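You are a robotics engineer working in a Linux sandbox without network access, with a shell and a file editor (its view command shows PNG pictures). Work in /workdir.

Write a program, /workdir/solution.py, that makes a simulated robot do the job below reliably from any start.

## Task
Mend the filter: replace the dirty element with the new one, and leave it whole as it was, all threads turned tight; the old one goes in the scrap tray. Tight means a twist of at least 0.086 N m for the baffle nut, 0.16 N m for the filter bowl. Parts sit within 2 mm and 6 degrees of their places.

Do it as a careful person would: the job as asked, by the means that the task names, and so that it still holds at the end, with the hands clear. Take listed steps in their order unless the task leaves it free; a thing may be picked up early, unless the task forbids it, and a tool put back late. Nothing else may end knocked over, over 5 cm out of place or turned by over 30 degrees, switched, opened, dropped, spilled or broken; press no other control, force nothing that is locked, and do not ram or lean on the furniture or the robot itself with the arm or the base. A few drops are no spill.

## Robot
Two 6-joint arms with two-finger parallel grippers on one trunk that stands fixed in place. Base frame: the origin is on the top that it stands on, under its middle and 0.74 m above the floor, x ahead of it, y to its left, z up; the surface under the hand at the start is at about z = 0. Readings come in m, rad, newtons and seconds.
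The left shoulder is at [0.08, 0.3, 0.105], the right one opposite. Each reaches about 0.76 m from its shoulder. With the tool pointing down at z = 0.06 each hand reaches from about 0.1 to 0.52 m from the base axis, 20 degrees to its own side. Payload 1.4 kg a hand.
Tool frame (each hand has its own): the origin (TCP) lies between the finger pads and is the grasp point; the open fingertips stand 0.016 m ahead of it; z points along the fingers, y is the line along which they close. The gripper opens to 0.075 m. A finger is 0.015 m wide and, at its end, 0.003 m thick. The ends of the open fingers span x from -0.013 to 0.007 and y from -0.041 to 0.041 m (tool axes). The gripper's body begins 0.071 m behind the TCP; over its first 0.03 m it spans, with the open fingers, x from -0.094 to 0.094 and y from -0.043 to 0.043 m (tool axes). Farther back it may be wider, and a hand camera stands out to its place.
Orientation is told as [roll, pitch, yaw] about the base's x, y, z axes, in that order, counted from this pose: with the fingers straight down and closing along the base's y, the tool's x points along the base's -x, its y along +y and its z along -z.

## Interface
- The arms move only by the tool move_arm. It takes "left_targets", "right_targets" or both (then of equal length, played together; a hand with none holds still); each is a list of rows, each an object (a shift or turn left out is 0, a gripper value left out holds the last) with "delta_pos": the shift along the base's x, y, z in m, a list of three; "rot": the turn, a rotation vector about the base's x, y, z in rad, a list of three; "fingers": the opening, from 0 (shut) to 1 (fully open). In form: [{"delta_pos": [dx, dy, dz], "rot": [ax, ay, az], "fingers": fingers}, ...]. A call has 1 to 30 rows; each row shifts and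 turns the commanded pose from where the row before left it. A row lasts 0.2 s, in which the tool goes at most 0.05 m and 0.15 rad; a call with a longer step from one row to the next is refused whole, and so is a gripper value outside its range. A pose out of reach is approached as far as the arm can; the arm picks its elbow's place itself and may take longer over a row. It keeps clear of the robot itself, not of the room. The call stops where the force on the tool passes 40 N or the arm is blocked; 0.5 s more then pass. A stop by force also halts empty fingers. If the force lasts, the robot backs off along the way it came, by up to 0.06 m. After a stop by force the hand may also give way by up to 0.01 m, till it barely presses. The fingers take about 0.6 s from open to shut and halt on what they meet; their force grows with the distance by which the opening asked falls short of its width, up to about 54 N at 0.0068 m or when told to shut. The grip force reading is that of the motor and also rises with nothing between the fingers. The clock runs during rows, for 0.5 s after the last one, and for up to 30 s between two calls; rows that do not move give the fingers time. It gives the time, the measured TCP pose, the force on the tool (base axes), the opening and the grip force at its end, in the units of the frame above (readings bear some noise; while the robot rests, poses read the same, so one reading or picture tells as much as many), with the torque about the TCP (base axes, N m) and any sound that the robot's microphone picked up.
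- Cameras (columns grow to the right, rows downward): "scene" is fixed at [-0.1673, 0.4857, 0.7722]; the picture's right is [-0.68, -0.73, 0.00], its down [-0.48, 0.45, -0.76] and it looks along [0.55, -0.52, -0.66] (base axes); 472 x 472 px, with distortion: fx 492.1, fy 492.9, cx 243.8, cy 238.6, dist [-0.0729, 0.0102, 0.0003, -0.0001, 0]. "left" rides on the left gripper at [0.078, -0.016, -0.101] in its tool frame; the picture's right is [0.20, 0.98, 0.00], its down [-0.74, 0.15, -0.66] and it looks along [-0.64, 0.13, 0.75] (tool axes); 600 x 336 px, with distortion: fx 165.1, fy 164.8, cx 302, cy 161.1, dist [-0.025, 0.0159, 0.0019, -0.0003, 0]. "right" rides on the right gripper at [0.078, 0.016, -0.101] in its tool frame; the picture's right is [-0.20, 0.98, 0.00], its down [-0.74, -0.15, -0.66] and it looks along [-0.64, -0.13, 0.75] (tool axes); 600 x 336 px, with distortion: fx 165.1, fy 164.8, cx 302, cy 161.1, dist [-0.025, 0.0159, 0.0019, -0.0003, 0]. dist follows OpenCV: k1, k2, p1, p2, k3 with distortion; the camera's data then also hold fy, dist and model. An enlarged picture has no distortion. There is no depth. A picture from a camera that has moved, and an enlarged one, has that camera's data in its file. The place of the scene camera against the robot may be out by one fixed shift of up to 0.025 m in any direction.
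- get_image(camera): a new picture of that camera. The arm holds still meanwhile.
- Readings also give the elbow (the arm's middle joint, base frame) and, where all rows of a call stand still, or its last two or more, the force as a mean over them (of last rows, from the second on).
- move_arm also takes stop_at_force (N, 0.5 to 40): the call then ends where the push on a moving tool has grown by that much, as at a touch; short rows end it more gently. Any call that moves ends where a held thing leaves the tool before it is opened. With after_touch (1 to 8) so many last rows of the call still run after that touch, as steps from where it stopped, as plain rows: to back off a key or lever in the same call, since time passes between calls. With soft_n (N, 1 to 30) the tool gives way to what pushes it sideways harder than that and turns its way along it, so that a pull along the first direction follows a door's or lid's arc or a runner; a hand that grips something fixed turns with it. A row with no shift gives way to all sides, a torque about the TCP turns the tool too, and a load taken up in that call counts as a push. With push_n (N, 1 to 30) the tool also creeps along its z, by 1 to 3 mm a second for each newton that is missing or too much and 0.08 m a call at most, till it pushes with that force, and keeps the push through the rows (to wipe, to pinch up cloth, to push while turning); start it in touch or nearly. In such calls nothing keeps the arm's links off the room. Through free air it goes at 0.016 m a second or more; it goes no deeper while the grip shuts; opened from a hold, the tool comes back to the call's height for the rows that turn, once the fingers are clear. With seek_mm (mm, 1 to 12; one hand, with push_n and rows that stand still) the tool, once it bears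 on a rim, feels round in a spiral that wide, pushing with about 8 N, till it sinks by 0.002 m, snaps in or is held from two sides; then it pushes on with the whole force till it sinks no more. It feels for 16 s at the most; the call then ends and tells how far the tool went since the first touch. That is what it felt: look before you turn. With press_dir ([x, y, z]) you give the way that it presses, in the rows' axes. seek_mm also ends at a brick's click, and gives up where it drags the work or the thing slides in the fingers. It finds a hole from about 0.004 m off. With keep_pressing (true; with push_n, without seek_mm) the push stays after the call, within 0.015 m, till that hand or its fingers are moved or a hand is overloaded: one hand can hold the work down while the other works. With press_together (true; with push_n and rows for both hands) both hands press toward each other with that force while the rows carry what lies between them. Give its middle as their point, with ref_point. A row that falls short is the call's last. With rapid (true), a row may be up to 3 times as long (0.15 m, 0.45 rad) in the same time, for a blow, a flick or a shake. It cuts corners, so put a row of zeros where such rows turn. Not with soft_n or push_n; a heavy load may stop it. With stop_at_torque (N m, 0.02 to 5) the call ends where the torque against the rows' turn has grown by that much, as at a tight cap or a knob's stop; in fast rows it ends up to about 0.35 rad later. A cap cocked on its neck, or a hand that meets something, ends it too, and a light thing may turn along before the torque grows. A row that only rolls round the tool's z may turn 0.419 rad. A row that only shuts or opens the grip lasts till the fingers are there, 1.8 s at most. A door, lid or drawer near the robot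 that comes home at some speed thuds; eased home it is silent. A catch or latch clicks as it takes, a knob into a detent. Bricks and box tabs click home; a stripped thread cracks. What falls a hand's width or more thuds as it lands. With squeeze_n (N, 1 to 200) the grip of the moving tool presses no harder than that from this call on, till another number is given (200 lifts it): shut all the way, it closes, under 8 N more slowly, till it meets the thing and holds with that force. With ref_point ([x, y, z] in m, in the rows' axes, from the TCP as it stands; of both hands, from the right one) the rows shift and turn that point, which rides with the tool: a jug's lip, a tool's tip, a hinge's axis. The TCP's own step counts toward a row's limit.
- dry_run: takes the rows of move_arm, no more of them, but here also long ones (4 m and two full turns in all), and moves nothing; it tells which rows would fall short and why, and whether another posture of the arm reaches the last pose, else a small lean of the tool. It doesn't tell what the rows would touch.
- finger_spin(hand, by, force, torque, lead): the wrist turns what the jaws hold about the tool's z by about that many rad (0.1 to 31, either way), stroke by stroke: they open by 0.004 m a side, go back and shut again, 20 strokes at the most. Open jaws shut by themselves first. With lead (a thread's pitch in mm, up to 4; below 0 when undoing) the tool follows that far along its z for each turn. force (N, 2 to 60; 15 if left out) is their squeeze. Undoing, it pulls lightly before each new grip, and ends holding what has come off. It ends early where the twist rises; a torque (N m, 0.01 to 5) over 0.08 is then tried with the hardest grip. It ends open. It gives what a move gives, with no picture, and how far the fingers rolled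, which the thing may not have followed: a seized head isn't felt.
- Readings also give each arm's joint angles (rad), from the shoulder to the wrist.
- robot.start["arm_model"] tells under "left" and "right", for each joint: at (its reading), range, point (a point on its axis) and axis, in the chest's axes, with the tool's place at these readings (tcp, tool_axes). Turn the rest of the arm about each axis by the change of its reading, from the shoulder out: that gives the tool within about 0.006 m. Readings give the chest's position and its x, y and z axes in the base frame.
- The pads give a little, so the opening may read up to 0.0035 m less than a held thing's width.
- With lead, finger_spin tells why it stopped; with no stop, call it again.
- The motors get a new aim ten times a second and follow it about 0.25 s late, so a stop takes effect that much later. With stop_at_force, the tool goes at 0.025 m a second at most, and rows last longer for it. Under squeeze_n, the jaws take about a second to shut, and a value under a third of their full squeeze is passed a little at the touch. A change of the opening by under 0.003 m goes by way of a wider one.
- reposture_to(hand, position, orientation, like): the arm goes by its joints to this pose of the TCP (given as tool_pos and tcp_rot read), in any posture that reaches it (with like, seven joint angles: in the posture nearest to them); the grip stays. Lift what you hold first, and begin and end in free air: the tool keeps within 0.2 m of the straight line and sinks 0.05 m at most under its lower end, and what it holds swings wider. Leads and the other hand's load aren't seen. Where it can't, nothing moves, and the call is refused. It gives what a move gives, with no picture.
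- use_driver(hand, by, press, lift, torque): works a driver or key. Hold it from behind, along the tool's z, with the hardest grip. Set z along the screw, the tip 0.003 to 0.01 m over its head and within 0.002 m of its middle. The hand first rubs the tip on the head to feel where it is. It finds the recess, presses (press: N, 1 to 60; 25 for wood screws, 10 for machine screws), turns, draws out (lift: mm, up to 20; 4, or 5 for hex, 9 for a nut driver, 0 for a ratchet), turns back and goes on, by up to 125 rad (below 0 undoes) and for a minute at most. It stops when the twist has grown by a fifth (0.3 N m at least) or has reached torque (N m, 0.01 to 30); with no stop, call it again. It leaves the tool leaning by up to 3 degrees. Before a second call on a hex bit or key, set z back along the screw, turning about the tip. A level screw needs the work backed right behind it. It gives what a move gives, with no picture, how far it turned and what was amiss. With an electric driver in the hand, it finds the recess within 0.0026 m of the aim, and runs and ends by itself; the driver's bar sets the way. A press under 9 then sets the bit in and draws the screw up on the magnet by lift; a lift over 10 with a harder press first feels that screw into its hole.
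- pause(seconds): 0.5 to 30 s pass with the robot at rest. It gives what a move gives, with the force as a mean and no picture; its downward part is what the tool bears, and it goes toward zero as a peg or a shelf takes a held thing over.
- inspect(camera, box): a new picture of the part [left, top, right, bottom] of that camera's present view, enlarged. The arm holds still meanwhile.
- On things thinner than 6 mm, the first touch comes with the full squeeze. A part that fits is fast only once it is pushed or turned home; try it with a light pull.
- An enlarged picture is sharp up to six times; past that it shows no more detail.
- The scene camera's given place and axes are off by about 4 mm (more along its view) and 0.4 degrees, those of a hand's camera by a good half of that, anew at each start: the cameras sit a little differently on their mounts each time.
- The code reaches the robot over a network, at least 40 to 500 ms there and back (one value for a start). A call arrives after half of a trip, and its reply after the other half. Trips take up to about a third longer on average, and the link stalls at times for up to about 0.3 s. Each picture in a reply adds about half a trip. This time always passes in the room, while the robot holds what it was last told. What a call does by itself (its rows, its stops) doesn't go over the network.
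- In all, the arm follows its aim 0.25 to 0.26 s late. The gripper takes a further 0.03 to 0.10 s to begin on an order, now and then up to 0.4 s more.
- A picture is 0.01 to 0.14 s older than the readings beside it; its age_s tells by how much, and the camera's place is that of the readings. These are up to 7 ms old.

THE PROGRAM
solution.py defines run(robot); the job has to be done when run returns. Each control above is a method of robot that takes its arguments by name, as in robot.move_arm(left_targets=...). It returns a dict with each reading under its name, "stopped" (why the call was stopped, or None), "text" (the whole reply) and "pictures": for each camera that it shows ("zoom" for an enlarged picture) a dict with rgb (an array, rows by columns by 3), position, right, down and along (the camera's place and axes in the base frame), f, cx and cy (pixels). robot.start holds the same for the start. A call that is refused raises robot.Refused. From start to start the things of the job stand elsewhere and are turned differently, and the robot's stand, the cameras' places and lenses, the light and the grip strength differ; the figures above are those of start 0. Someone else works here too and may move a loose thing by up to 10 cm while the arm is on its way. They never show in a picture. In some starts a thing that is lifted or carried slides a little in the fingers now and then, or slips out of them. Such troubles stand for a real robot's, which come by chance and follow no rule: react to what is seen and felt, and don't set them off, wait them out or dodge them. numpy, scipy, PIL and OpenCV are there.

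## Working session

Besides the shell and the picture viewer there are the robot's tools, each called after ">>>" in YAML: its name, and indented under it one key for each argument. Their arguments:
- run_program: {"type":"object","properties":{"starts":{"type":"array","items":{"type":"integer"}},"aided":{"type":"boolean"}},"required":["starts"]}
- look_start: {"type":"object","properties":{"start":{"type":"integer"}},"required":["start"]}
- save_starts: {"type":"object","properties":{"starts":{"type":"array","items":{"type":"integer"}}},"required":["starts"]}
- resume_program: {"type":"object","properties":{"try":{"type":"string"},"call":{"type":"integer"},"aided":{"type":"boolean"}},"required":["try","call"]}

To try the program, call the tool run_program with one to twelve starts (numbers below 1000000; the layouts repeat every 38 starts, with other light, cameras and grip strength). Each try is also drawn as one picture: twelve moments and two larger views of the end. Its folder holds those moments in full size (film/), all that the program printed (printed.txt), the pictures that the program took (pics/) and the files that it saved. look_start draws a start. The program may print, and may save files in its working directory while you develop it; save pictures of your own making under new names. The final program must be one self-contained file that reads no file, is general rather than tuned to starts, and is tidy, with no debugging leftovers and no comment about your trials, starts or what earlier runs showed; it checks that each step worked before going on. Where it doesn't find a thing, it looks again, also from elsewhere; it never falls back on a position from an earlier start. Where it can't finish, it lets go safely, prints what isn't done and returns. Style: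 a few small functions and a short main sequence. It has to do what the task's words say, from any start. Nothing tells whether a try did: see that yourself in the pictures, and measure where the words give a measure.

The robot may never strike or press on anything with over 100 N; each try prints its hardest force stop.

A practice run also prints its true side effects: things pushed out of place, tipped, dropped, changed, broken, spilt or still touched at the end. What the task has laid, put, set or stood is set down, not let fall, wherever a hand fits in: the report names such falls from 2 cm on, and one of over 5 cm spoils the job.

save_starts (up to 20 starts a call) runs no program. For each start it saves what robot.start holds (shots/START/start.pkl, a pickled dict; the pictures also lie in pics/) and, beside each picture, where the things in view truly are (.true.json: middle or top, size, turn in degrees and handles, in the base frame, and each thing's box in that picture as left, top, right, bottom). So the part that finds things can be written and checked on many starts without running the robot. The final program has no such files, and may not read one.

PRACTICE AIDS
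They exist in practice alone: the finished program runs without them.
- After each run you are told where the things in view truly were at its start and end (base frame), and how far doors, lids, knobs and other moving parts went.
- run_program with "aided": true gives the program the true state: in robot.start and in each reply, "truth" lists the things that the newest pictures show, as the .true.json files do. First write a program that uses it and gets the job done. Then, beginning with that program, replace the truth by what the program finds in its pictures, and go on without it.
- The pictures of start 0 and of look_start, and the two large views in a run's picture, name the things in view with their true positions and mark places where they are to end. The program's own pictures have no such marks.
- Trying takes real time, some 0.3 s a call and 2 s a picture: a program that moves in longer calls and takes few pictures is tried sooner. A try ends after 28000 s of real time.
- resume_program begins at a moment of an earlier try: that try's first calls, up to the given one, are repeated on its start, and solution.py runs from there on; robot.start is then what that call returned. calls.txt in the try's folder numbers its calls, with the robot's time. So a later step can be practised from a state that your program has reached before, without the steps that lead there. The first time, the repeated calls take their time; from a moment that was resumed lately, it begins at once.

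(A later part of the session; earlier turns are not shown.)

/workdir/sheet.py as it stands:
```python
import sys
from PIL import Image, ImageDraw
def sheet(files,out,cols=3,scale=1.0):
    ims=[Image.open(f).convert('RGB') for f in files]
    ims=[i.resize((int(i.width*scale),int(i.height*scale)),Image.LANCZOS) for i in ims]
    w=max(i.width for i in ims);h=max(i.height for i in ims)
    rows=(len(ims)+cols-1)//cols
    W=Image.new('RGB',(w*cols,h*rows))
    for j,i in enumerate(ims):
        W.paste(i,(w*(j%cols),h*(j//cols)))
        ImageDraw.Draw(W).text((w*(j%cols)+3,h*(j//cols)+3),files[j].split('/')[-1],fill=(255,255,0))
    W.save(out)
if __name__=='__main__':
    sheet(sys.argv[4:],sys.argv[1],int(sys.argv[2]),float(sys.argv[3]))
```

>>> run_program:
  starts: [12,29,37,17,4,22]
  aided: true

```text
start 12: the program ran to its end; ended at 326 s after 264 calls; force stops 0; side effects: none; picture: runs/020_start12/film.png
truly, at the start (base frame, m): new element middle [0.138, -0.249, 0.014], turned 176.0 degrees; baffle nut middle [0.268, -0.375, 0.091], turned -90.0 degrees; filter bowl middle [0.268, -0.375, 0.086], turned -90.0 degrees; bowl guard middle [0.268, -0.375, 0.074], turned -90.0 degrees; dirty element middle [0.268, -0.375, 0.068], turned -90.0 degrees; scrap tray top [0.119, -0.486, 0.004], turned 141.0 degrees; signal tower leaflet middle [0.537, 0.185, 0.133], turned -90.0 degrees; air filter leaflet middle [0.458, -0.431, 0.133], turned -93.0 degrees; buzzer middle [0.318, 0.06, 0.014], turned 90.0 degrees; scrap tray middle [0.119, -0.486, 0.015], turned -39.0 degrees; red lens middle [0.198, 0.08, 0.029], turned 90.0 degrees; green lens middle [0.228, -0.005, 0.029], turned 90.0 degrees
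truly, at the end (base frame, m): new element middle [0.138, -0.249, 0.014], turned 176.0 degrees; baffle nut middle [0.268, -0.375, 0.091], turned -90.0 degrees; filter bowl middle [0.299, -0.197, 0.042], turned -5.0 degrees; bowl guard middle [0.261, -0.498, 0.03], turned -115.0 degrees; dirty element middle [0.268, -0.375, 0.068], turned -90.0 degrees; air filter leaflet middle [0.458, -0.431, 0.133], turned -93.0 degrees; red lens middle [0.198, 0.08, 0.029], turned 90.0 degrees; scrap tray middle [0.119, -0.486, 0.015], turned -39.0 degrees; buzzer middle [0.318, 0.06, 0.014], turned 90.0 degrees; signal tower leaflet middle [0.537, 0.185, 0.133], turned -90.0 degrees; green lens middle [0.228, -0.005, 0.029], turned 90.0 degrees
Setback with the filter bowl: the filter bowl does not stand where it was put
Setback with the filter bowl: the filter bowl is not to be seen
Setback with the filter bowl: the filter bowl is not to be seen
Setback with the filter bowl: the filter bowl is not to be seen
Setback with the filter bowl: the filter bowl is not to be seen
FAILED Setback('too many setbacks with the filter bowl') t 326 call 264

start 29: the program ran to its end; ended at 313 s after 236 calls; force stops 0; side effects: none; picture: runs/020_start29/film.png
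truly, at the start (base frame, m): new element middle [0.126, -0.127, 0.014], turned 143.0 degrees; baffle nut middle [0.218, -0.325, 0.091], turned -90.0 degrees; filter bowl middle [0.218, -0.325, 0.086], turned -90.0 degrees; bowl guard middle [0.218, -0.325, 0.074], turned -90.0 degrees; dirty element middle [0.218, -0.325, 0.068], turned -90.0 degrees; scrap tray top [0.303, -0.34, 0.004], turned -101.0 degrees; signal tower leaflet middle [0.487, 0.235, 0.133], turned -90.0 degrees; scrap tray middle [0.303, -0.34, 0.015], turned 79.0 degrees; air filter leaflet middle [0.47, -0.303, 0.133], turned -88.0 degrees; buzzer middle [0.268, 0.11, 0.014], turned 90.0 degrees; red lens middle [0.148, 0.13, 0.029], turned 90.0 degrees; green lens middle [0.178, 0.045, 0.029], turned 90.0 degrees
truly, at the end (base frame, m): new element middle [0.126, -0.127, 0.014], turned 143.0 degrees; baffle nut middle [0.218, -0.325, 0.091], turned -90.0 degrees; filter bowl middle [0.271, -0.201, 0.042], turned -13.0 degrees; bowl guard middle [0.27, -0.482, 0.03], turned -174.0 degrees; dirty element middle [0.218, -0.325, 0.068], turned -90.0 degrees; scrap tray top [0.303, -0.34, 0.004], turned -101.0 degrees; scrap tray middle [0.303, -0.34, 0.015], turned 79.0 degrees; air filter leaflet middle [0.47, -0.303, 0.133], turned -88.0 degrees; red lens middle [0.148, 0.13, 0.029], turned 90.0 degrees; signal tower leaflet middle [0.487, 0.235, 0.133], turned -90.0 degrees; buzzer middle [0.268, 0.11, 0.014], turned 90.0 degrees; green lens middle [0.178, 0.045, 0.029], turned 90.0 degrees
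Setback with the filter bowl: the filter bowl does not stand where it was put
Setback with the filter bowl: the filter bowl is not to be seen
Setback with the filter bowl: the filter bowl is not to be seen
Setback with the filter bowl: the filter bowl is not to be seen
Setback with the filter bowl: the filter bowl is not to be seen
FAILED Setback('too many setbacks with the filter bowl') t 313 call 236

start 37: the program ran to its end; ended at 433 s after 375 calls; force stops 0; side effects: none; picture: runs/020_start37/film.png
truly, at the start (base frame, m): new element middle [0.377, -0.071, 0.014], turned -173.0 degrees; baffle nut middle [0.368, 0.075, 0.091], turned -90.0 degrees; filter bowl middle [0.368, 0.075, 0.086], turned -90.0 degrees; bowl guard middle [0.368, 0.075, 0.074], turned -90.0 degrees; dirty element middle [0.368, 0.075, 0.068], turned -90.0 degrees; scrap tray top [0.285, -0.094, 0.004], turned 69.0 degrees; green lens middle [0.328, 0.445, 0.029], turned 90.0 degrees; air filter leaflet middle [0.553, 0.139, 0.133], turned -79.0 degrees; buzzer middle [0.418, 0.51, 0.014], turned 90.0 degrees; scrap tray middle [0.285, -0.094, 0.015], turned -111.0 degrees; red lens middle [0.298, 0.53, 0.029], turned 90.0 degrees; signal tower leaflet middle [0.637, 0.635, 0.133], turned -90.0 degrees
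truly, at the end (base frame, m): new element middle [0.377, -0.071, 0.014], turned -173.0 degrees; baffle nut middle [0.368, 0.075, 0.091], turned -90.0 degrees; filter bowl middle [0.333, 0.196, 0.042], turned -33.0 degrees; bowl guard middle [0.232, 0.077, 0.03], turned -108.0 degrees; dirty element middle [0.368, 0.075, 0.068], turned -90.0 degrees; scrap tray top [0.285, -0.094, 0.004], turned 69.0 degrees; green lens middle [0.328, 0.445, 0.029], turned 90.0 degrees; scrap tray middle [0.285, -0.094, 0.015], turned -111.0 degrees; air filter leaflet middle [0.553, 0.139, 0.133], turned -79.0 degrees
Setback with the filter bowl: the filter bowl does not stand where it was put
Setback with the filter bowl: the filter bowl is not to be seen
Setback with the filter bowl: the filter bowl is not to be seen
Setback with the filter bowl: the filter bowl is not to be seen
Setback with the filter bowl: the filter bowl is not to be seen
FAILED Setback('too many setbacks with the filter bowl') t 433 call 375

start 17: the program ran to its end; ended at 706 s after 567 calls; force stops 0; side effects: none; picture: runs/020_start17/film.png
truly, at the start (base frame, m): new element middle [0.374, 0.102, 0.014], turned 51.0 degrees; baffle nut middle [0.268, 0.075, 0.091], turned -90.0 degrees; filter bowl middle [0.268, 0.075, 0.086], turned -90.0 degrees; bowl guard middle [0.268, 0.075, 0.074], turned -90.0 degrees; scrap tray top [0.26, -0.061, 0.004], turned -4.0 degrees; buzzer middle [0.318, 0.51, 0.014], turned 90.0 degrees; air filter leaflet middle [0.517, 0.052, 0.133], turned -88.0 degrees; scrap tray middle [0.26, -0.061, 0.015], turned 176.0 degrees; red lens middle [0.198, 0.53, 0.029], turned 90.0 degrees; signal tower leaflet middle [0.537, 0.635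, 0.133], turned -90.0 degrees
truly, at the end (base frame, m): new element middle [0.374, 0.102, 0.014], turned 51.0 degrees; baffle nut middle [0.268, 0.075, 0.091], turned -90.0 degrees; filter bowl middle [0.288, 0.2, 0.042], turned -167.0 degrees; bowl guard middle [0.149, 0.062, 0.03], turned -110.0 degrees; dirty element middle [0.268, 0.075, 0.068], turned -90.0 degrees; scrap tray top [0.26, -0.061, 0.004], turned -4.0 degrees; scrap tray middle [0.26, -0.061, 0.015], turned 176.0 degrees; green lens middle [0.228, 0.445, 0.029], turned 90.0 degrees; air filter leaflet middle [0.517, 0.052, 0.133], turned -88.0 degrees; red lens middle [0.198, 0.53, 0.029], turned 90.0 degrees
Setback with the filter bowl: the filter bowl does not stand where it was put
Setback with the filter bowl: the filter bowl is not to be seen
Setback with the filter bowl: the filter bowl does not stay in one place
Setback with the filter bowl: the filter bowl does not stay in one place
Setback with the filter bowl: the filter bowl does not stay in one place
FAILED Setback('too many setbacks with the filter bowl') t 706 call 567

start 4: the program ran to its end; ended at 317 s after 249 calls; force stops 0; side effects: none; picture: runs/020_start4/film.png
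truly, at the start (base frame, m): new element middle [0.308, 0.078, 0.014], turned -46.0 degrees; baffle nut middle [0.368, -0.125, 0.091], turned -90.0 degrees; filter bowl middle [0.368, -0.125, 0.086], turned -90.0 degrees; bowl guard middle [0.368, -0.125, 0.074], turned -90.0 degrees; dirty element middle [0.368, -0.125, 0.068], turned -90.0 degrees; scrap tray top [0.24, -0.116, 0.004], turned -154.0 degrees; buzzer middle [0.418, 0.31, 0.014], turned 90.0 degrees; green lens middle [0.328, 0.245, 0.029], turned 90.0 degrees; red lens middle [0.298, 0.33, 0.029], turned 90.0 degrees; air filter leaflet middle [0.601, -0.178, 0.133], turned -97.0 degrees; scrap tray middle [0.24, -0.116, 0.015], turned 26.0 degrees; signal tower leaflet middle [0.637, 0.435, 0.133], turned -90.0 degrees
truly, at the end (base frame, m): new element middle [0.308, 0.078, 0.014], turned -46.0 degrees; baffle nut middle [0.368, -0.125, 0.091], turned -90.0 degrees; filter bowl middle [0.26, -0.391, 0.042], turned -92.0 degrees; bowl guard middle [0.314, -0.247, 0.03], turned -108.0 degrees; dirty element middle [0.368, -0.125, 0.068], turned -90.0 degrees; scrap tray top [0.24, -0.116, 0.004], turned -154.0 degrees; red lens middle [0.298, 0.33, 0.029], turned 90.0 degrees; green lens middle [0.328, 0.245, 0.029], turned 90.0 degrees; buzzer middle [0.418, 0.31, 0.014], turned 90.0 degrees; scrap tray middle [0.24, -0.116, 0.015], turned 26.0 degrees; air filter leaflet middle [0.601, -0.178, 0.133], turned -97.0 degrees; signal tower leaflet middle [0.637, 0.435, 0.133], turned -90.0 degrees
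Setback with the filter bowl: the filter bowl does not stand where it was put
Setback with the filter bowl: the filter bowl is not to be seen
Setback with the filter bowl: the filter bowl is not to be seen
Setback with the filter bowl: the filter bowl is not to be seen
Setback with the filter bowl: the filter bowl is not to be seen
FAILED Setback('too many setbacks with the filter bowl') t 317 call 249

start 22: the program ran to its end; ended at 626 s after 597 calls; force stops 0; side effects: none; picture: runs/020_start22/film.png
truly, at the start (base frame, m): new element middle [0.149, 0.055, 0.014], turned 67.0 degrees; baffle nut middle [0.368, 0.075, 0.091], turned -90.0 degrees; filter bowl middle [0.368, 0.075, 0.086], turned -90.0 degrees; bowl guard middle [0.368, 0.075, 0.074], turned -90.0 degrees; dirty element middle [0.368, 0.075, 0.068], turned -90.0 degrees; scrap tray top [0.301, -0.101, 0.004], turned 61.0 degrees; green lens middle [0.328, 0.445, 0.029], turned 90.0 degrees; buzzer middle [0.418, 0.51, 0.014], turned 90.0 degrees; scrap tray middle [0.301, -0.101, 0.015], turned -119.0 degrees; red lens middle [0.298, 0.53, 0.029], turned 90.0 degrees; air filter leaflet middle [0.56, 0.029, 0.133], turned -106.0 degrees; signal tower leaflet middle [0.637, 0.635, 0.133], turned -90.0 degrees
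truly, at the end (base frame, m): new element middle [0.149, 0.055, 0.014], turned 67.0 degrees; baffle nut middle [0.368, 0.075, 0.091], turned -90.0 degrees; filter bowl middle [0.315, 0.253, 0.042], turned -22.0 degrees; bowl guard middle [0.272, 0.153, 0.03], turned -89.0 degrees; dirty element middle [0.368, 0.075, 0.068], turned -90.0 degrees; scrap tray top [0.301, -0.101, 0.004], turned 61.0 degrees; scrap tray middle [0.301, -0.101, 0.015], turned -119.0 degrees; green lens middle [0.328, 0.445, 0.029], turned 90.0 degrees; air filter leaflet middle [0.56, 0.029, 0.133], turned -106.0 degrees
Setback with the filter bowl: the filter bowl does not stand where it was put
Setback with the filter bowl: the filter bowl does not stay in one place
Setback with the filter bowl: the filter bowl is not to be seen
Setback with the filter bowl: the filter bowl does not stay in one place
Setback with the filter bowl: the filter bowl does not stay in one place
FAILED Setback('too many setbacks with the filter bowl') t 626 call 597
```

```bash
cd /workdir; awk '/STEP 1/,/SETBACK/' runs/020_start12/log.txt | head -0; sed -n '/STEP 1/,$p' runs/020_start37/log.txt | head -48 | cut -c1-190; for s in 12 29 17 4 22; do grep -B1 "recognise filter bowl" runs/020_start$s/log.txt | head -1; done; f(){ grep -B1 "recognise filter bowl" runs/020_start$1/log.txt | head -1 | sed 's/\[\([0-9]*\) .*/\1/' | xargs printf "runs/020_start$1/ov/%03d_recognise.jpg\n"; }; python3 sheet.py /tmp/s.png 3 0.5 $(f 12) $(f 29) $(f 37) $(f 17) $(f 22) $(f 4)
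```

```text
[51 58] === STEP 1 take off the bowl guard
[53 62] travel  tcp [355.8, 83.3, 153.9] roll 0.01 lean 16 gap 0.0749 F [-0.7, -0.9, 0.2] Mz -0.01 
[54 62]   fit calibrate 0.78 d [-1.0, 0.9, -0.9] [0.1, -0.1, 0.0]
[57 67] grip bowl guard  tcp [355.2, 83.0, 87.5] roll -0.00 lean 17 gap 0.0512 F [0.2, -0.5, 0.7] Mz 0.1 foot-axis [-2.3, 1.4, 43.4] 
[58 70]   HEARD : pop
[58 70] take_off bowl guard  tcp [358.7, 81.5, 178.0] roll 0.00 lean 17 gap 0.0512 F [-5.6, 4.6, -5.3] Mz -0.02 foot-axis [1.6, -0.2, 134.0] 
[60 73] travel  tcp [217.9, 81.7, 88.8] roll -0.30 lean 18 gap 0.0512 F [2.2, 0.0, 2.5] Mz -0.02 foot-axis [-139.3, -0.4, 44.9] 
[61 73]   fit see_load 0.63 d [1.1, -1.9, 0.8] [-0.4, -0.7, 0.0]
[61 73] see_load   est [220.0, 78.5, 75.7] true ([0.231, 0.075, 0.075], -107.0, 1, 61) held [8.8, -0.2, 42.5] [-16.2, -0.0]
[66 78]   fit recognise 0.78 d [1.1, -1.0, 1.3] [-0.2, 0.5, -0.0]
[66 78] recognise bowl guard True  est [221.0, 79.1, 31.3] true ([0.232, 0.077, 0.03], -108.0, 0, 66)
[66 78] set_down  tcp [214.8, 84.5, 88.2] roll -0.31 lean 16 gap 0.0749 F [-0.7, 0.8, -1.4] Mz -0.02 
[66 78] === STEP 2 unscrew the filter bowl
[68 82] travel  tcp [362.4, 82.4, 153.4] roll -1.90 lean 0 gap 0.0699 F [-4.6, 3.4, -3.6] Mz 0.07 
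[69 82]   fit calibrate 0.47 d [2.0, 0.7, 1.6] [0.2, 0.3, 0.0]
[72 87] grip filter bowl  tcp [361.0, 82.4, 74.8] roll -1.90 lean 0 gap 0.0429 F [-1.3, 0.0, 0.9] Mz -0.08 foot-axis [0.3, 1.4, 40.8] 
[73 91] stroke True tcp [356.6, 76.8, 76.2] roll 1.88 lean 2 gap 0.0432 F [2.9, -2.0, -1.6] Mz -0.06 foot-axis [-2.7, -1.6, 42.2] 
[75 93] comes_off False tcp [357.1, 77.3, 75.9] roll 1.89 lean 2 gap 0.0432 F [1.7, -1.6, 2.0] Mz -0.02 foot-axis [-2.3, -0.7, 41.9] 
[77 98] stroke True tcp [363.3, 80.1, 82.8] roll -1.89 lean 2 gap 0.0692 F [1.0, -1.5, -0.5] Mz 0.02 
[79 101] grip filter bowl  tcp [360.9, 81.3, 80.1] roll -1.91 lean 0 gap 0.0432 F [3.7, -2.5, 1.4] Mz 0.09 foot-axis [0.4, -0.0, 46.1] 
[80 104] stroke True tcp [356.5, 75.9, 81.1] roll 1.89 lean 1 gap 0.0432 F [2.0, -1.9, 0.7] Mz -0.03 foot-axis [-2.6, -2.6, 47.1] 
[82 106] comes_off False tcp [356.5, 76.0, 80.7] roll 1.90 lean 1 gap 0.0432 F [0.5, 0.3, 0.0] Mz -0.09 foot-axis [-2.6, -2.4, 46.7] 
[84 111] stroke True tcp [362.8, 81.7, 81.5] roll -1.89 lean 1 gap 0.0692 F [3.3, -3.4, 1.0] Mz 0.04 
[86 114] grip filter bowl  tcp [359.7, 80.8, 81.0] roll -1.91 lean 0 gap 0.0432 F [1.5, -1.7, -0.6] Mz 0.03 foot-axis [-0.8, -0.5, 47.0] 
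[87 117] stroke True tcp [357.0, 77.6, 82.2] roll 1.89 lean 1 gap 0.0432 F [6.8, -4.6, 1.8] Mz -0.1 foot-axis [-1.9, -0.8, 48.2] 
[89 119] comes_off False tcp [356.7, 77.1, 82.3] roll 1.90 lean 1 gap 0.0432 F [5.6, -2.9, 2.3] Mz -0.06 foot-axis [-2.4, -1.2, 48.3] 
[91 124] stroke True tcp [362.3, 82.6, 82.5] roll -1.89 lean 1 gap 0.0692 F [2.8, -2.6, 0.7] Mz 0.04 
[93 127] grip filter bowl  tcp [360.2, 81.0, 82.9] roll -1.90 lean 1 gap 0.0429 F [1.4, -0.7, 0.4] Mz -0.03 foot-axis [-0.1, -0.4, 48.9] 
[94 130] stroke True tcp [357.3, 76.5, 83.2] roll 1.90 lean 1 gap 0.0429 F [3.8, -2.1, 2.4] Mz -0.04 foot-axis [-1.8, -1.8, 49.2] 
[95 131] comes_off True tcp [357.2, 76.6, 90.1] roll 1.90 lean 1 gap 0.0429 F [0.1, -0.4, -2.2] Mz -0.05 foot-axis [-1.8, -1.6, 56.1] 
[96 134] take_off filter bowl  tcp [361.1, 79.4, 140.4] roll 1.91 lean 1 gap 0.0429 F [-1.4, 0.7, -2.6] Mz -0.02 foot-axis [3.0, 1.6, 106.4] 
[98 138] travel  tcp [318.7, 199.5, 80.9] roll 0.26 lean 1 gap 0.0429 F [0.7, -0.2, 1.1] Mz 0.06 foot-axis [-38.3, 118.3, 46.9] 
[99 138]   fit see_load 0.83 d [1.2, -1.0, -2.1] [-0.2, -1.0, -0.0]
[99 138] see_load   est [321.2, 198.2, 86.8] true ([0.334, 0.193, 0.088], -33.0, 1, 99) held [-3.5, -0.4, 36.1] [1.0, 0.2]
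[104 143]   fit recognise 0.57 d [0.2, 0.5, -0.2] [0.0, 0.2, 0.0]
[104 143] recognise filter bowl False  est [319.4, 200.0, 42.0] true ([0.333, 0.196, 0.042], -33.0, 0, 104)
[104 143] SETBACK in set_down the filter bowl does not stand where it was put tcp [314.8, 203.4, 118.6] roll 0.25 lean 2 gap 0.0689 F [-1.1, 1.1, -3.3] Mz 0.04
[106 145] recover filter bowl  tcp [315.4, 203.1, 170.3] roll 0.25 lean 1 gap 0.0689 F [-4.4, 1.2, -3.5] Mz 0.0 
[108 146] travel  tcp [318.2, 200.7, 116.4] roll 0.27 lean 0 gap 0.0689 F [5.0, -1.9, 1.4] Mz 0.0 
[109 146]   fit recognise 0.58 d [1.8, 0.8, -0.2] [-0.1, -0.0, 0.0]
[109 146] recognise filter bowl False  est [319.4, 200.0, 42.0] true ([0.333, 0.196, 0.042], -33.0, 0, 109)
[111 146]   fit recognise 0.17 d [15.5, 21.3, 1.5] [-0.1, -0.1, 0.0]
[111 146] recognise filter bowl False  est [319.4, 200.0, 42.0] true ([0.333, 0.196, 0.042], -33.0, 0, 111)
[112 146]   fit recognise 0.30 d [-1.9, -3.2, -1.3] [0.1, -0.2, -0.0]
[112 146] recognise filter bowl False  est [319.4, 200.0, 42.0] true ([0.333, 0.196, 0.042], -33.0, 0, 112)
[113 152] travel  tcp [281.0, 261.9, 195.6] roll 2.02 lean 8 gap 0.0689 F [2.4, -1.2, 2.2] Mz -0.07 
[115 152]   fit recognise 0.16 d [4.4, 33.1, 7.3] [-0.0, 0.0, -0.0]
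[115 152] recognise filter bowl False  est [319.4, 200.0, 42.0] true ([0.333, 0.196, 0.042], -33.0, 0, 115)
[98 139]   fit recognise 0.52 d [-0.1, 0.1, 0.7] [0.3, -0.0, -0.0]
[86 130]   fit recognise 0.50 d [-0.8, 0.9, 1.4] [0.5, -0.1, 0.0]
[118 173]   fit recognise 0.53 d [-0.9, 1.1, -1.1] [0.0, 0.2, -0.0]
[99 134]   fit recognise 0.51 d [-0.9, -0.8, 0.2] [-0.4, 0.1, -0.0]
[111 145]   fit recognise 0.56 d [-0.9, -0.5, -0.6] [0.3, 0.2, -0.0]
```

View /tmp/s.png

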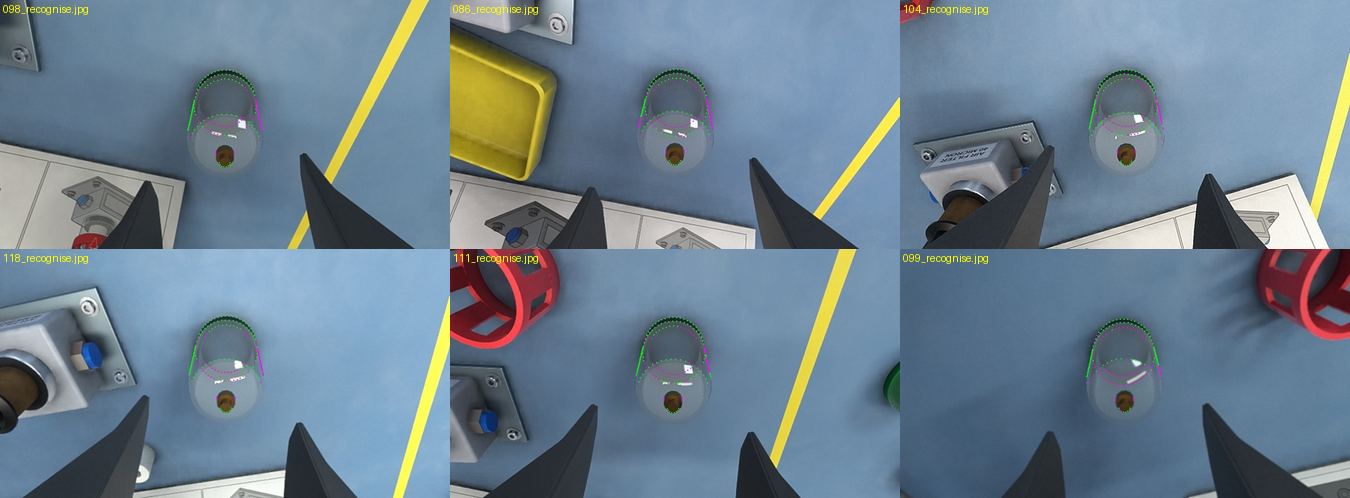

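```bash
cd /workdir && ls && wc -l job.py && sed -n 1,420p job.py
```

```text
__pycache__
ck
core.py
dbg.py
dev.py
dims.py
dims2.py
edge.py
fit0.pkl
fit10.pkl
fit15.pkl
fit2.pkl
job.py
kin.py
lay.py
parts.py
pics
runs
scenefit.pkl
sheet.py
shots
solution.py
start0
t1.py
t2.py
t3.py
t4.py
vis.py
wrap.py
1117 job.py
"""Mend an air filter: take it apart, swap the element, and put it together again.

One arm does the work, guided by the camera on its hand. Things are found by colour and measured by fitting
their outlines; the filter itself is the target against which the arm's own errors are measured.
"""
from dataclasses import dataclass
from typing import Callable

import cv2
import numpy as np
from scipy import ndimage
from scipy.spatial.transform import Rotation

X, Y, Z = np.eye(3)
DOWN = np.diag([-1.0, 1.0, -1.0])


class Setback(Exception):
    """A step did not work out."""


# Poses


def unit(v):
    return v / (np.linalg.norm(v, axis=-1, keepdims=True) + 1e-12)


def span(a, b):
    """Level distance between points."""
    return np.linalg.norm(a[..., :2] - b[..., :2], axis=-1)


def wrapped(angle):
    return (angle + np.pi) % (2 * np.pi) - np.pi


def turn(v):
    return Rotation.from_rotvec(v.reshape(-1, 3)).as_matrix().reshape(v.shape + (3,))


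def frame(p=(0, 0, 0), R=np.eye(3)):
    p, R = np.asarray(p, float), np.asarray(R)
    T = np.zeros(np.broadcast_shapes(p.shape[:-1], R.shape[:-2]) + (4, 4))
    T[..., :3, :3], T[..., :3, 3], T[..., 3, 3] = R, p, 1
    return T


def standing(p, yaw=0.0):
    return frame(p, turn(np.multiply.outer(yaw, Z)))


def inv(T):
    return np.linalg.inv(T)


def nudge(x):
    return frame(x[..., :3], turn(x[..., 3:]))


def step(A, B):
    """Shift and turn from pose A to pose B, in the axes that both are given in."""
    R = B[..., :3, :3] @ np.swapaxes(A[..., :3, :3], -1, -2)
    rotation = Rotation.from_matrix(R.reshape(-1, 3, 3)).as_rotvec().reshape(R.shape[:-1])
    return np.concatenate([B[..., :3, 3] - A[..., :3, 3], rotation], -1)


def offset(A, B):
    return step(np.eye(4), inv(A) @ B)


def carry(T, P):
    return P @ np.swapaxes(T[..., :3, :3], -1, -2) + (T[:3, 3] if T.ndim == 2 else T[..., None, :3, 3])


def raised(T, height):
    return frame(np.multiply.outer(height, Z)) @ T


def yaw_of(T):
    return np.arctan2(-T[..., 0, 1], T[..., 1, 1])


def hand_pose(p, yaw=0.0, tilt=0.0):
    return standing(p, yaw) @ frame(R=turn(np.multiply.outer(tilt, -Y)) @ DOWN)


def carrying(held, foot, yaw):
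    """The pose of the hand, at this yaw, in which a part held like this stands upright with its foot there."""
    return standing(foot, yaw - yaw_of(inv(held))) @ inv(held)


# Pictures

TONES = np.float32([[1 / 3, 1 / 3, 1 / 3], [1, -1, 0], [0.5, 0.5, -1]])
COLOURS = {  # bounds on how much lighter, redder and yellower than the table
    "table": [(-0.55, 0.55), (-0.1, 0.1), (-0.12, 0.12)],
    "red": [(-2, 1), (0.6, 3), (-1, 3)],
    "yellow": [(-1, 1), (-1, 0.5), (0.8, 3)],
    "brown": [(-1.3, -0.2), (0.25, 0.6), (0.38, 0.8)],
    "white": [(-0.3, 2), (0.03, 0.3), (0.15, 0.55)],
    "black": [(-3, -0.6), (-0.2, 0.28), (-0.2, 0.4)],
}


class View:
    """A picture with its camera."""

    def __init__(self, picture, table=0):
        axes = np.array([picture["right"], picture["down"], picture["along"]]).T
        self.T = frame(picture["position"], Rotation.from_matrix(axes).as_matrix())
        self.f = np.array([picture["f"], picture.get("fy", picture["f"])])
        self.c = np.array([picture["cx"], picture["cy"]])
        self.k = picture.get("dist", (0, 0))
        self.size = np.array(picture["rgb"].shape[1::-1])
        self.log = np.log(cv2.GaussianBlur(picture["rgb"].astype(np.float32), (0, 0), 0.8) + 25)
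        self.table = table

    def bend(self, x):
        r = np.minimum((x * x).sum(-1, keepdims=True), 6)
        return 1 + self.k[0] * r + self.k[1] * r * r

    def pixel(self, P, T=np.eye(4)):
        d = carry(inv(self.T) @ T, P)
        x = d[..., :2] / np.maximum(d[..., 2:], 1e-3)
        return self.c + self.f * x * self.bend(x)

    def on_plane(self, uv, z):
        x = seen = (np.asarray(uv, float) - self.c) / self.f
        for _ in range(6):
            x = seen / self.bend(x)
        d = np.concatenate([x, np.ones_like(x[..., :1])], -1) @ self.T[:3, :3].T
        return self.T[:3, 3] + d * (z - self.T[2, 3]) / np.minimum(d[..., 2:], -1e-3)

    def holds(self, uv):
        return ((uv >= 2) & (uv <= self.size - 3)).all(-1)

    def eye(self, T=np.eye(4)):
        return carry(inv(T), self.T[:3, 3])

    def floor(self):
        return self.on_plane(np.dstack(np.meshgrid(*map(np.arange, self.size))), 0)

    def table_tone(self):
        floor = self.floor()
        near = (span(floor, self.eye()) < 0.3) & (abs(floor[..., 0] - 0.2) < 0.1)
        return np.median(self.log[near] @ TONES.T, axis=0)

    def mask(self, colour):
        tones, (low, high) = cv2.blur(self.log, (3, 3)) @ TONES.T - self.table, np.transpose(COLOURS[colour])
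        return ((tones > low) & (tones < high)).all(-1)

    def shows(self, colour, uv):
        u, v = np.moveaxis(np.clip(uv, 0, self.size - 1).round().astype(int), -1, 0)
        return self.mask(colour)[v, u] & self.holds(uv)

    def spots(self, thing, z):
        """Where, at this height, patches of the thing's colour and about its size lie; the likeliest first."""
        labels, _ = ndimage.label(ndimage.binary_closing(self.mask(thing.colour)))
        table, found = self.mask("table"), []
        for label in np.flatnonzero(np.bincount(labels.ravel())[1:] >= 12) + 1:
            patch = np.uint8(labels == label)
            spot = self.on_plane(np.argwhere(patch).mean(0)[::-1], z)
            ahead = carry(inv(self.T), spot)
            size = patch.sum() * ahead[2] ** 3 / np.linalg.norm(ahead) / (np.pi * (thing.radius * self.f[0]) ** 2)
            around = table[cv2.dilate(patch, np.ones((11, 11))) > cv2.dilate(patch, np.ones((5, 5)))].mean()
            if 0.1 < size < 4 and span(spot, self.eye()) < 0.65 and (around > 0.3 or thing.colour in ("red", "yellow")):
                found.append((abs(np.log(size)) - around, spot))
        return [spot for _, spot in sorted(found, key=lambda entry: entry[0])]


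# Outlines. A row of edges holds a point, the direction along the edge, the outward direction and the kind of contrast.

ANY, BRIGHT, DARK, RED, BLUE, BRASS = range(6)
MIX = np.float32([[0, 0, 0], [.33, .33, .33], [-.33, -.33, -.33], [.5, -.3, -.2], [-.6, 0, .6], [.4, .2, -.6]])


def line(a, b, out, kind, gap=0.002):
    a, b = np.array(a, float), np.array(b, float)
    n = max(2, int(np.linalg.norm(b - a) / gap))
    s = (np.arange(n)[:, None] + 0.5) / n
    return np.hstack([a + s * (b - a), np.tile(np.r_[unit(b - a), out, kind], (n, 1))])


def circle(r, z, kind, sign=1):
    a = np.linspace(0, 2 * np.pi, int(np.clip(r / 0.0004, 16, 56)), endpoint=False)[:, None]
    d = np.cos(a) * X + np.sin(a) * Y
    return np.hstack([r * d + z * Z, np.cross(Z, d), sign * d, np.full_like(a, kind)])


def front(edges, eye, sign=1):
    return edges[sign * ((eye - edges[:, :3]) * edges[:, 6:9]).sum(1) > 0]


def rim(r, z, end, eye, kind):
    """The half of a cylinder's upper (end 1) or lower (end -1) rim that lies on its outline."""
    if (eye[2] - z) * end > 0:
        return front(circle(r, z, kind), eye, -1)
    edges = front(circle(r, z, kind), eye)
    edges[:, 6:9] = end * Z
    return edges


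def flanks(r, low, high, eye, kind):
    e = unit(eye * [1, 1, 0])
    k = min(r / np.hypot(*eye[:2]), 1)
    sides = [k * e + s * np.sqrt(1 - k * k) * np.cross(Z, e) for s in (1, -1)]
    return np.vstack([line(r * d + low * Z, r * d + high * Z, d, kind, 0.0015) for d in sides])


def cylinder(r, low, high, eye, kind):
    return np.vstack([flanks(r, low, high, eye, kind), rim(r, low, -1, eye, kind), rim(r, high, 1, eye, kind)])


def placed(model, T, eye):
    edges, R = model(carry(inv(T), eye)), T[:3, :3].T
    return np.hstack([carry(T, edges[:, :3]), edges[:, 3:6] @ R, edges[:, 6:9] @ R, edges[:, 9:]])


def past_cylinder(edges, eye, r, low, high, T=np.eye(4)):
    """Those of the edges that a cylinder does not hide."""
    P, eye = carry(inv(T), edges[:, :3]), carry(inv(T), eye)
    d = eye - P
    a, b = (d[:, :2] ** 2).sum(1), (P * d)[:, :2].sum(1)
    root = np.sqrt(np.maximum(b * b - a * ((P[:, :2] ** 2).sum(1) - r * r), 0))
    ends = (np.array([[low], [high]]) - P[:, 2]) / d[:, 2]
    return edges[np.maximum(np.maximum((-b - root) / a, ends.min(0)), 0.004) >= np.minimum((root - b) / a, ends.max(0))]


def past_box(edges, eye, low, high):
    a, b = ((np.array(corner) - edges[:, :3]) / (eye - edges[:, :3]) for corner in (low, high))
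    return edges[np.maximum(np.minimum(a, b).max(1), 0.004) >= np.maximum(a, b).min(1)]


def head_edges(eye):
    """The filter's foot plate, the blue plugs in its ports and its label."""
    plugs = [frame(0.0245 * Z, turn(s * np.pi / 2 * X)) for s in (1, -1)]
    edges = [placed(lambda e: cylinder(0.008, 0.0355, 0.0395, e, BLUE), T, eye) for T in plugs]
    for out, along, a, b in [side for s in (1, -1) for side in ((s * X, Y, 0.035, 0.0475), (s * Y, X, 0.0495, 0.033))]:
        if not a < eye @ out < a + 0.02:
            middle = a * out + 0.004 * Z
            edges.append(line(middle - b * along, middle + b * along, out, BRIGHT if eye @ out > a else ANY, 0.003))
    if eye[0] < -0.05:
        corners = [[-0.028, y, z] for y, z in ((-0.022, 0.014), (0.022, 0.014), (0.022, 0.036), (-0.022, 0.036))]
        edges += [line(corners[i], corners[i - 3], out, BRIGHT) for i, out in enumerate((-Z, Y, Z, -Y))]
    edges = past_box(np.vstack(edges), eye, [-0.0275, -0.0275, 0], [0.0275, 0.0275, 0.044])
    for T in plugs:
        edges = past_cylinder(past_cylinder(edges, eye, 0.0095, 0.028, 0.035, T), eye, 0.0077, 0.028, 0.039, T)
    return edges


def guard_edges(eye):
    return np.vstack([cylinder(0.026, 0, 0.06, eye, RED), front(circle(0.023, 0.06, RED, -1), eye, -1)])


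def drain_edges(eye):
    return np.vstack([rim(0.003, 0.084, 1, eye, BRASS), flanks(0.005, 0.073, 0.078, eye, BRASS)])


def bowl_edges(eye):
    upper = front(circle(0.022, 0.0092, DARK), eye)
    upper[:, 6:9] = Z
    inner = np.vstack([front(circle(0.019, 0, DARK, -1), eye), front(circle(0.019, 0.0092, DARK, -1), eye, -1)])
    inner = inner[abs(inner[:, :3] @ np.cross(Z, unit(eye * [1, 1, 0]))) < 0.016]
    ring = [rim(0.022, 0, -1, eye, DARK), rim(0.022, 0.0092, 1, eye, DARK), upper, inner]
    return np.vstack(ring + [flanks(0.022, 0.012, 0.06, eye, ANY), front(circle(0.02, 0.07, BRIGHT), eye), drain_edges(eye)])


def nut_edges(eye):
    flange = np.vstack([rim(0.0144, 0, -1, eye, DARK), rim(0.0144, 0.002, 1, eye, DARK)])
    knob = np.vstack([rim(0.01, 0.0174, 1, eye, DARK), flanks(0.01, 0.006, 0.017, eye, DARK)])
    beyond = knob[:, :3] + (knob[:, :3] - eye) * (knob[:, 2:3] - 0.002) / (eye[2] - knob[:, 2:3])
    return np.vstack([past_cylinder(flange, eye, 0.0105, 0.004, 0.018), knob[np.hypot(*beyond[:, :2].T) > 0.0148]])


def element_edges(eye):
    return np.vstack([cylinder(0.012, 0, 0.028, eye, ANY), front(circle(0.012, 0.028, ANY), eye), circle(0.005, 0.028, ANY)])


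def tray_edges(eye):
    sides = [side for s in (1, -1) for side in ((s * X, Y, 0.05, 0.034), (s * Y, X, 0.04, 0.044))]
    middles = [a * out + (0.001 if eye @ out > a else 0.029) * Z for out, _, a, _ in sides]
    return np.vstack([line(m - b * along, m + b * along, out, BRASS, 0.003) for m, (out, along, _, b) in zip(middles, sides)])


def finger_edges(gap):
    edges = []
    for s in (1, -1):
        profile = (0.0003, 0.0152), (0.0029, 0.0152), (0.0087, -0.0135), (0.018, -0.034)
        a, b, c, d = [[0.0052, s * (gap / 2 + y), z] for y, z in profile]
        edges += [line(a, b, Z, DARK, 0.0003), line(b, c, s * Y, DARK, 0.001), line(c, d, s * Y, DARK, 0.001)]
    return np.vstack(edges)


def filter_edges(stack):
    """The outline of the filter with these parts on it, the innermost first, each at its height."""
    def model(eye):
        edges = head_edges(eye) if BOWL in stack else np.vstack([head_edges(eye), circle(0.0174, 0.054, DARK)])
        edges = past_cylinder(past_cylinder(edges, eye, 0.017, 0.044, 0.0535), eye, 0.0045, 0.054, 0.092)
        for part, z in stack.items():
            edges = past_cylinder(edges, eye, part.radius + 0.0005, z, z + part.height)
        shown = [(part.edges, z) for part, z in stack.items()][-1:] + [(drain_edges, BOWL.seat)] * (GUARD in stack)
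        return np.vstack([edges] + [placed(outline, frame(z * Z), eye) for outline, z in shown])
    return model


# The things of the job


@dataclass(frozen=True)
class Thing:
    name: str
    edges: Callable
    colour: str
    radius: float
    height: float
    width: float = 0  # the opening that reads when it is gripped
    grip: float = 0  # height of the TCP over its foot
    tilt: float = 0  # of the hand that takes it
    squeeze: float = 0
    seat: float = 0  # height of its foot when it sits on the filter
    mouth: float = 0  # height at which its foot is held up when it is not centred
    turns: float = 0
    pitch: float = 0
    twist: float = 0  # the reading, with the wrist's friction, at which it is safely tight

    def held(self, tilt=0.0):
        return inv(hand_pose([0 if self is NUT else -0.002, 0, self.grip], 0.0, tilt))


GUARD = Thing("bowl guard", guard_edges, "red", 0.026, 0.06, 0.0512, 0.044, 0.3, 25, 0.044, 0.114)
BOWL = Thing("filter bowl", bowl_edges, "black", 0.022, 0.084, 0.0432, 0.034, 0, 30, 0.044, 0.0535, 2, 0.0025, 0.4)
NUT = Thing("baffle nut", nut_edges, "black", 0.0145, 0.018, 0.0192, 0.023, 0, 30, 0.082, 0.09, 6, 0.00125, 0.24)
OLD = Thing("dirty element", element_edges, "brown", 0.012, 0.028, 0.0232, 0.023, 0.3, 12, 0.054, 0.09)
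NEW = Thing("new element", element_edges, "white", 0.012, 0.028, 0.0232, 0.023, 0.3, 12, 0.054, 0.09)
TRAY = Thing("scrap tray", tray_edges, "yellow", 0.055, 0.03)
WHOLE = {part: part.seat for part in (OLD, NUT, BOWL, GUARD)}
STUD_TOP, TRAY_FLOOR = 0.09, 0.004


# Fitting an outline to a picture


def drawn(view, edges, T):
    uv = view.pixel(edges[:, :3], T)
    along = unit(view.pixel(edges[:, :3] + 1e-4 * edges[:, 3:6], T) - uv)
    out = along[:, ::-1] * [1, -1]
    out *= np.sign(((view.pixel(edges[:, :3] + 1e-4 * edges[:, 6:9], T) - uv) * out).sum(1))[:, None]
    return uv, along, out


def contrast(drop, kind):
    signed = np.einsum("n...c,nc->n...", drop, MIX[kind])
    signed[kind == ANY] = 0.8 * np.sqrt((drop[kind == ANY] ** 2).mean(-1))
    return np.maximum(signed, 0)


def nearest_edges(view, uv, along, out, kind, spread):
    """How many pixels outward of each point the picture has an edge of its kind, and how clear that is."""
    reach = round(max(3 * spread, 3) + 2)
    s = np.arange(-reach, reach + 0.1, 0.5)
    scans = [np.float32(uv[:, None] + out[:, None] * s[:, None] + side * along[:, None]) for side in (-1.5, 0, 1.5)]
    colour = np.mean([cv2.remap(view.log, at, None, cv2.INTER_LINEAR, borderMode=cv2.BORDER_REPLICATE) for at in scans], 0)
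    g = contrast(colour[:, :-4] - colour[:, 4:], kind)
    a, b, c, s = g[:, :-2], g[:, 1:-1], g[:, 2:], s[3:-3]
    merit = ((b >= a) & (b > c)) * b / (b + 0.08) * np.exp(-0.5 * (s / (spread + 0.7)) ** 2)
    best = np.arange(len(uv)), merit.argmax(1)
    a, b, c = a[best], b[best], c[best]
    miss = s[best[1]] + 0.5 * np.clip(0.5 * (a - c) / np.minimum(a - 2 * b + c, -1e-6), -0.5, 0.5)
    return miss, (merit[best] > 0) * view.holds(uv) * b * b / (b * b + 0.05 ** 2)


def best_shift(view, edges, T, search, coarse=3):
    """The shift in pixels, up to search, that lays the most of these edges on edges of the picture."""
    uv, _, out = drawn(view, edges, T)
    small = cv2.resize(view.log, None, fx=1 / coarse, fy=1 / coarse, interpolation=cv2.INTER_AREA)
    m = int(search / coarse)
    du, dv = [np.pad(cv2.Sobel(small, cv2.CV_32F, *d, scale=-0.25), [(2 * m, 2 * m)] * 2 + [(0, 0)]) for d in ((1, 0), (0, 1))]
    cells = np.round((uv + 0.5) / coarse - 0.5).astype(int) + m
    inside = ((cells >= 0) & (cells < np.array(du.shape[1::-1]) - 2 * m)).all(1)
    votes = np.zeros((2 * m + 1, 2 * m + 1), np.float32)
    for (u, v), n, kind in zip(cells[inside], np.float32(out[inside]), edges[inside, 9:].astype(int)):
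        window = np.s_[v:v + 2 * m + 1, u:u + 2 * m + 1]
        g = contrast((du[window] * n[0] + dv[window] * n[1])[None], kind)[0]
        votes += g / (g + 0.1)
    v, u = np.unravel_index(cv2.GaussianBlur(votes, (0, 0), 0.8).argmax(), votes.shape)
    return np.array([u - m, v - m]) * coarse


class Fit:
    """The pose T near a guess at which a model's edges lie on the picture's; score is the share that do."""

    def __init__(self, view, model, guess, doubt, search=0, spread=5):
        doubt = np.asarray(doubt, float)
        prior = np.linalg.inv(np.diag(doubt ** 2) if doubt.ndim == 1 else doubt)
        x = np.zeros(6)

        def linearise():
            T = guess @ nudge(x)
            edges = model(view.eye(T))
            uv = np.array([view.pixel(edges[:, :3], U) for U in guess @ nudge(x + 1e-5 * np.eye(7, 6))])
            return T, edges, np.moveaxis(uv[:6] - uv[6], 0, -1) / 1e-5

        if search:
            T, edges, J = linearise()
            J = J.mean(0)
            x = np.linalg.solve(J.T @ J + prior, J.T @ best_shift(view, edges, T, search))
        for s in np.r_[np.geomspace(spread, 0.7, 10), 0.7, 0.7]:
            T, edges, J = linearise()
            uv, along, out = drawn(view, edges, T)
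            miss, weight = nearest_edges(view, uv, along, out, edges[:, 9].astype(int), s)
            J, dx = np.einsum("nk,nkj->nj", out, J), np.zeros(6)
            for _ in range(4):
                w = weight / (1 + ((miss - J @ dx) / s) ** 2) ** 2 / (2 * s) ** 2
                self.cov = np.linalg.inv(J.T @ (J * w[:, None]) + prior)
                dx = self.cov @ (J.T @ (w * miss) - prior @ x)
            x = x + dx
        self.T, self.inside = guess @ nudge(x), uv - 3 * out
        self.score = (weight * (abs(miss) < 1)).sum() / max(view.holds(uv).sum(), 0.6 * len(uv))
```

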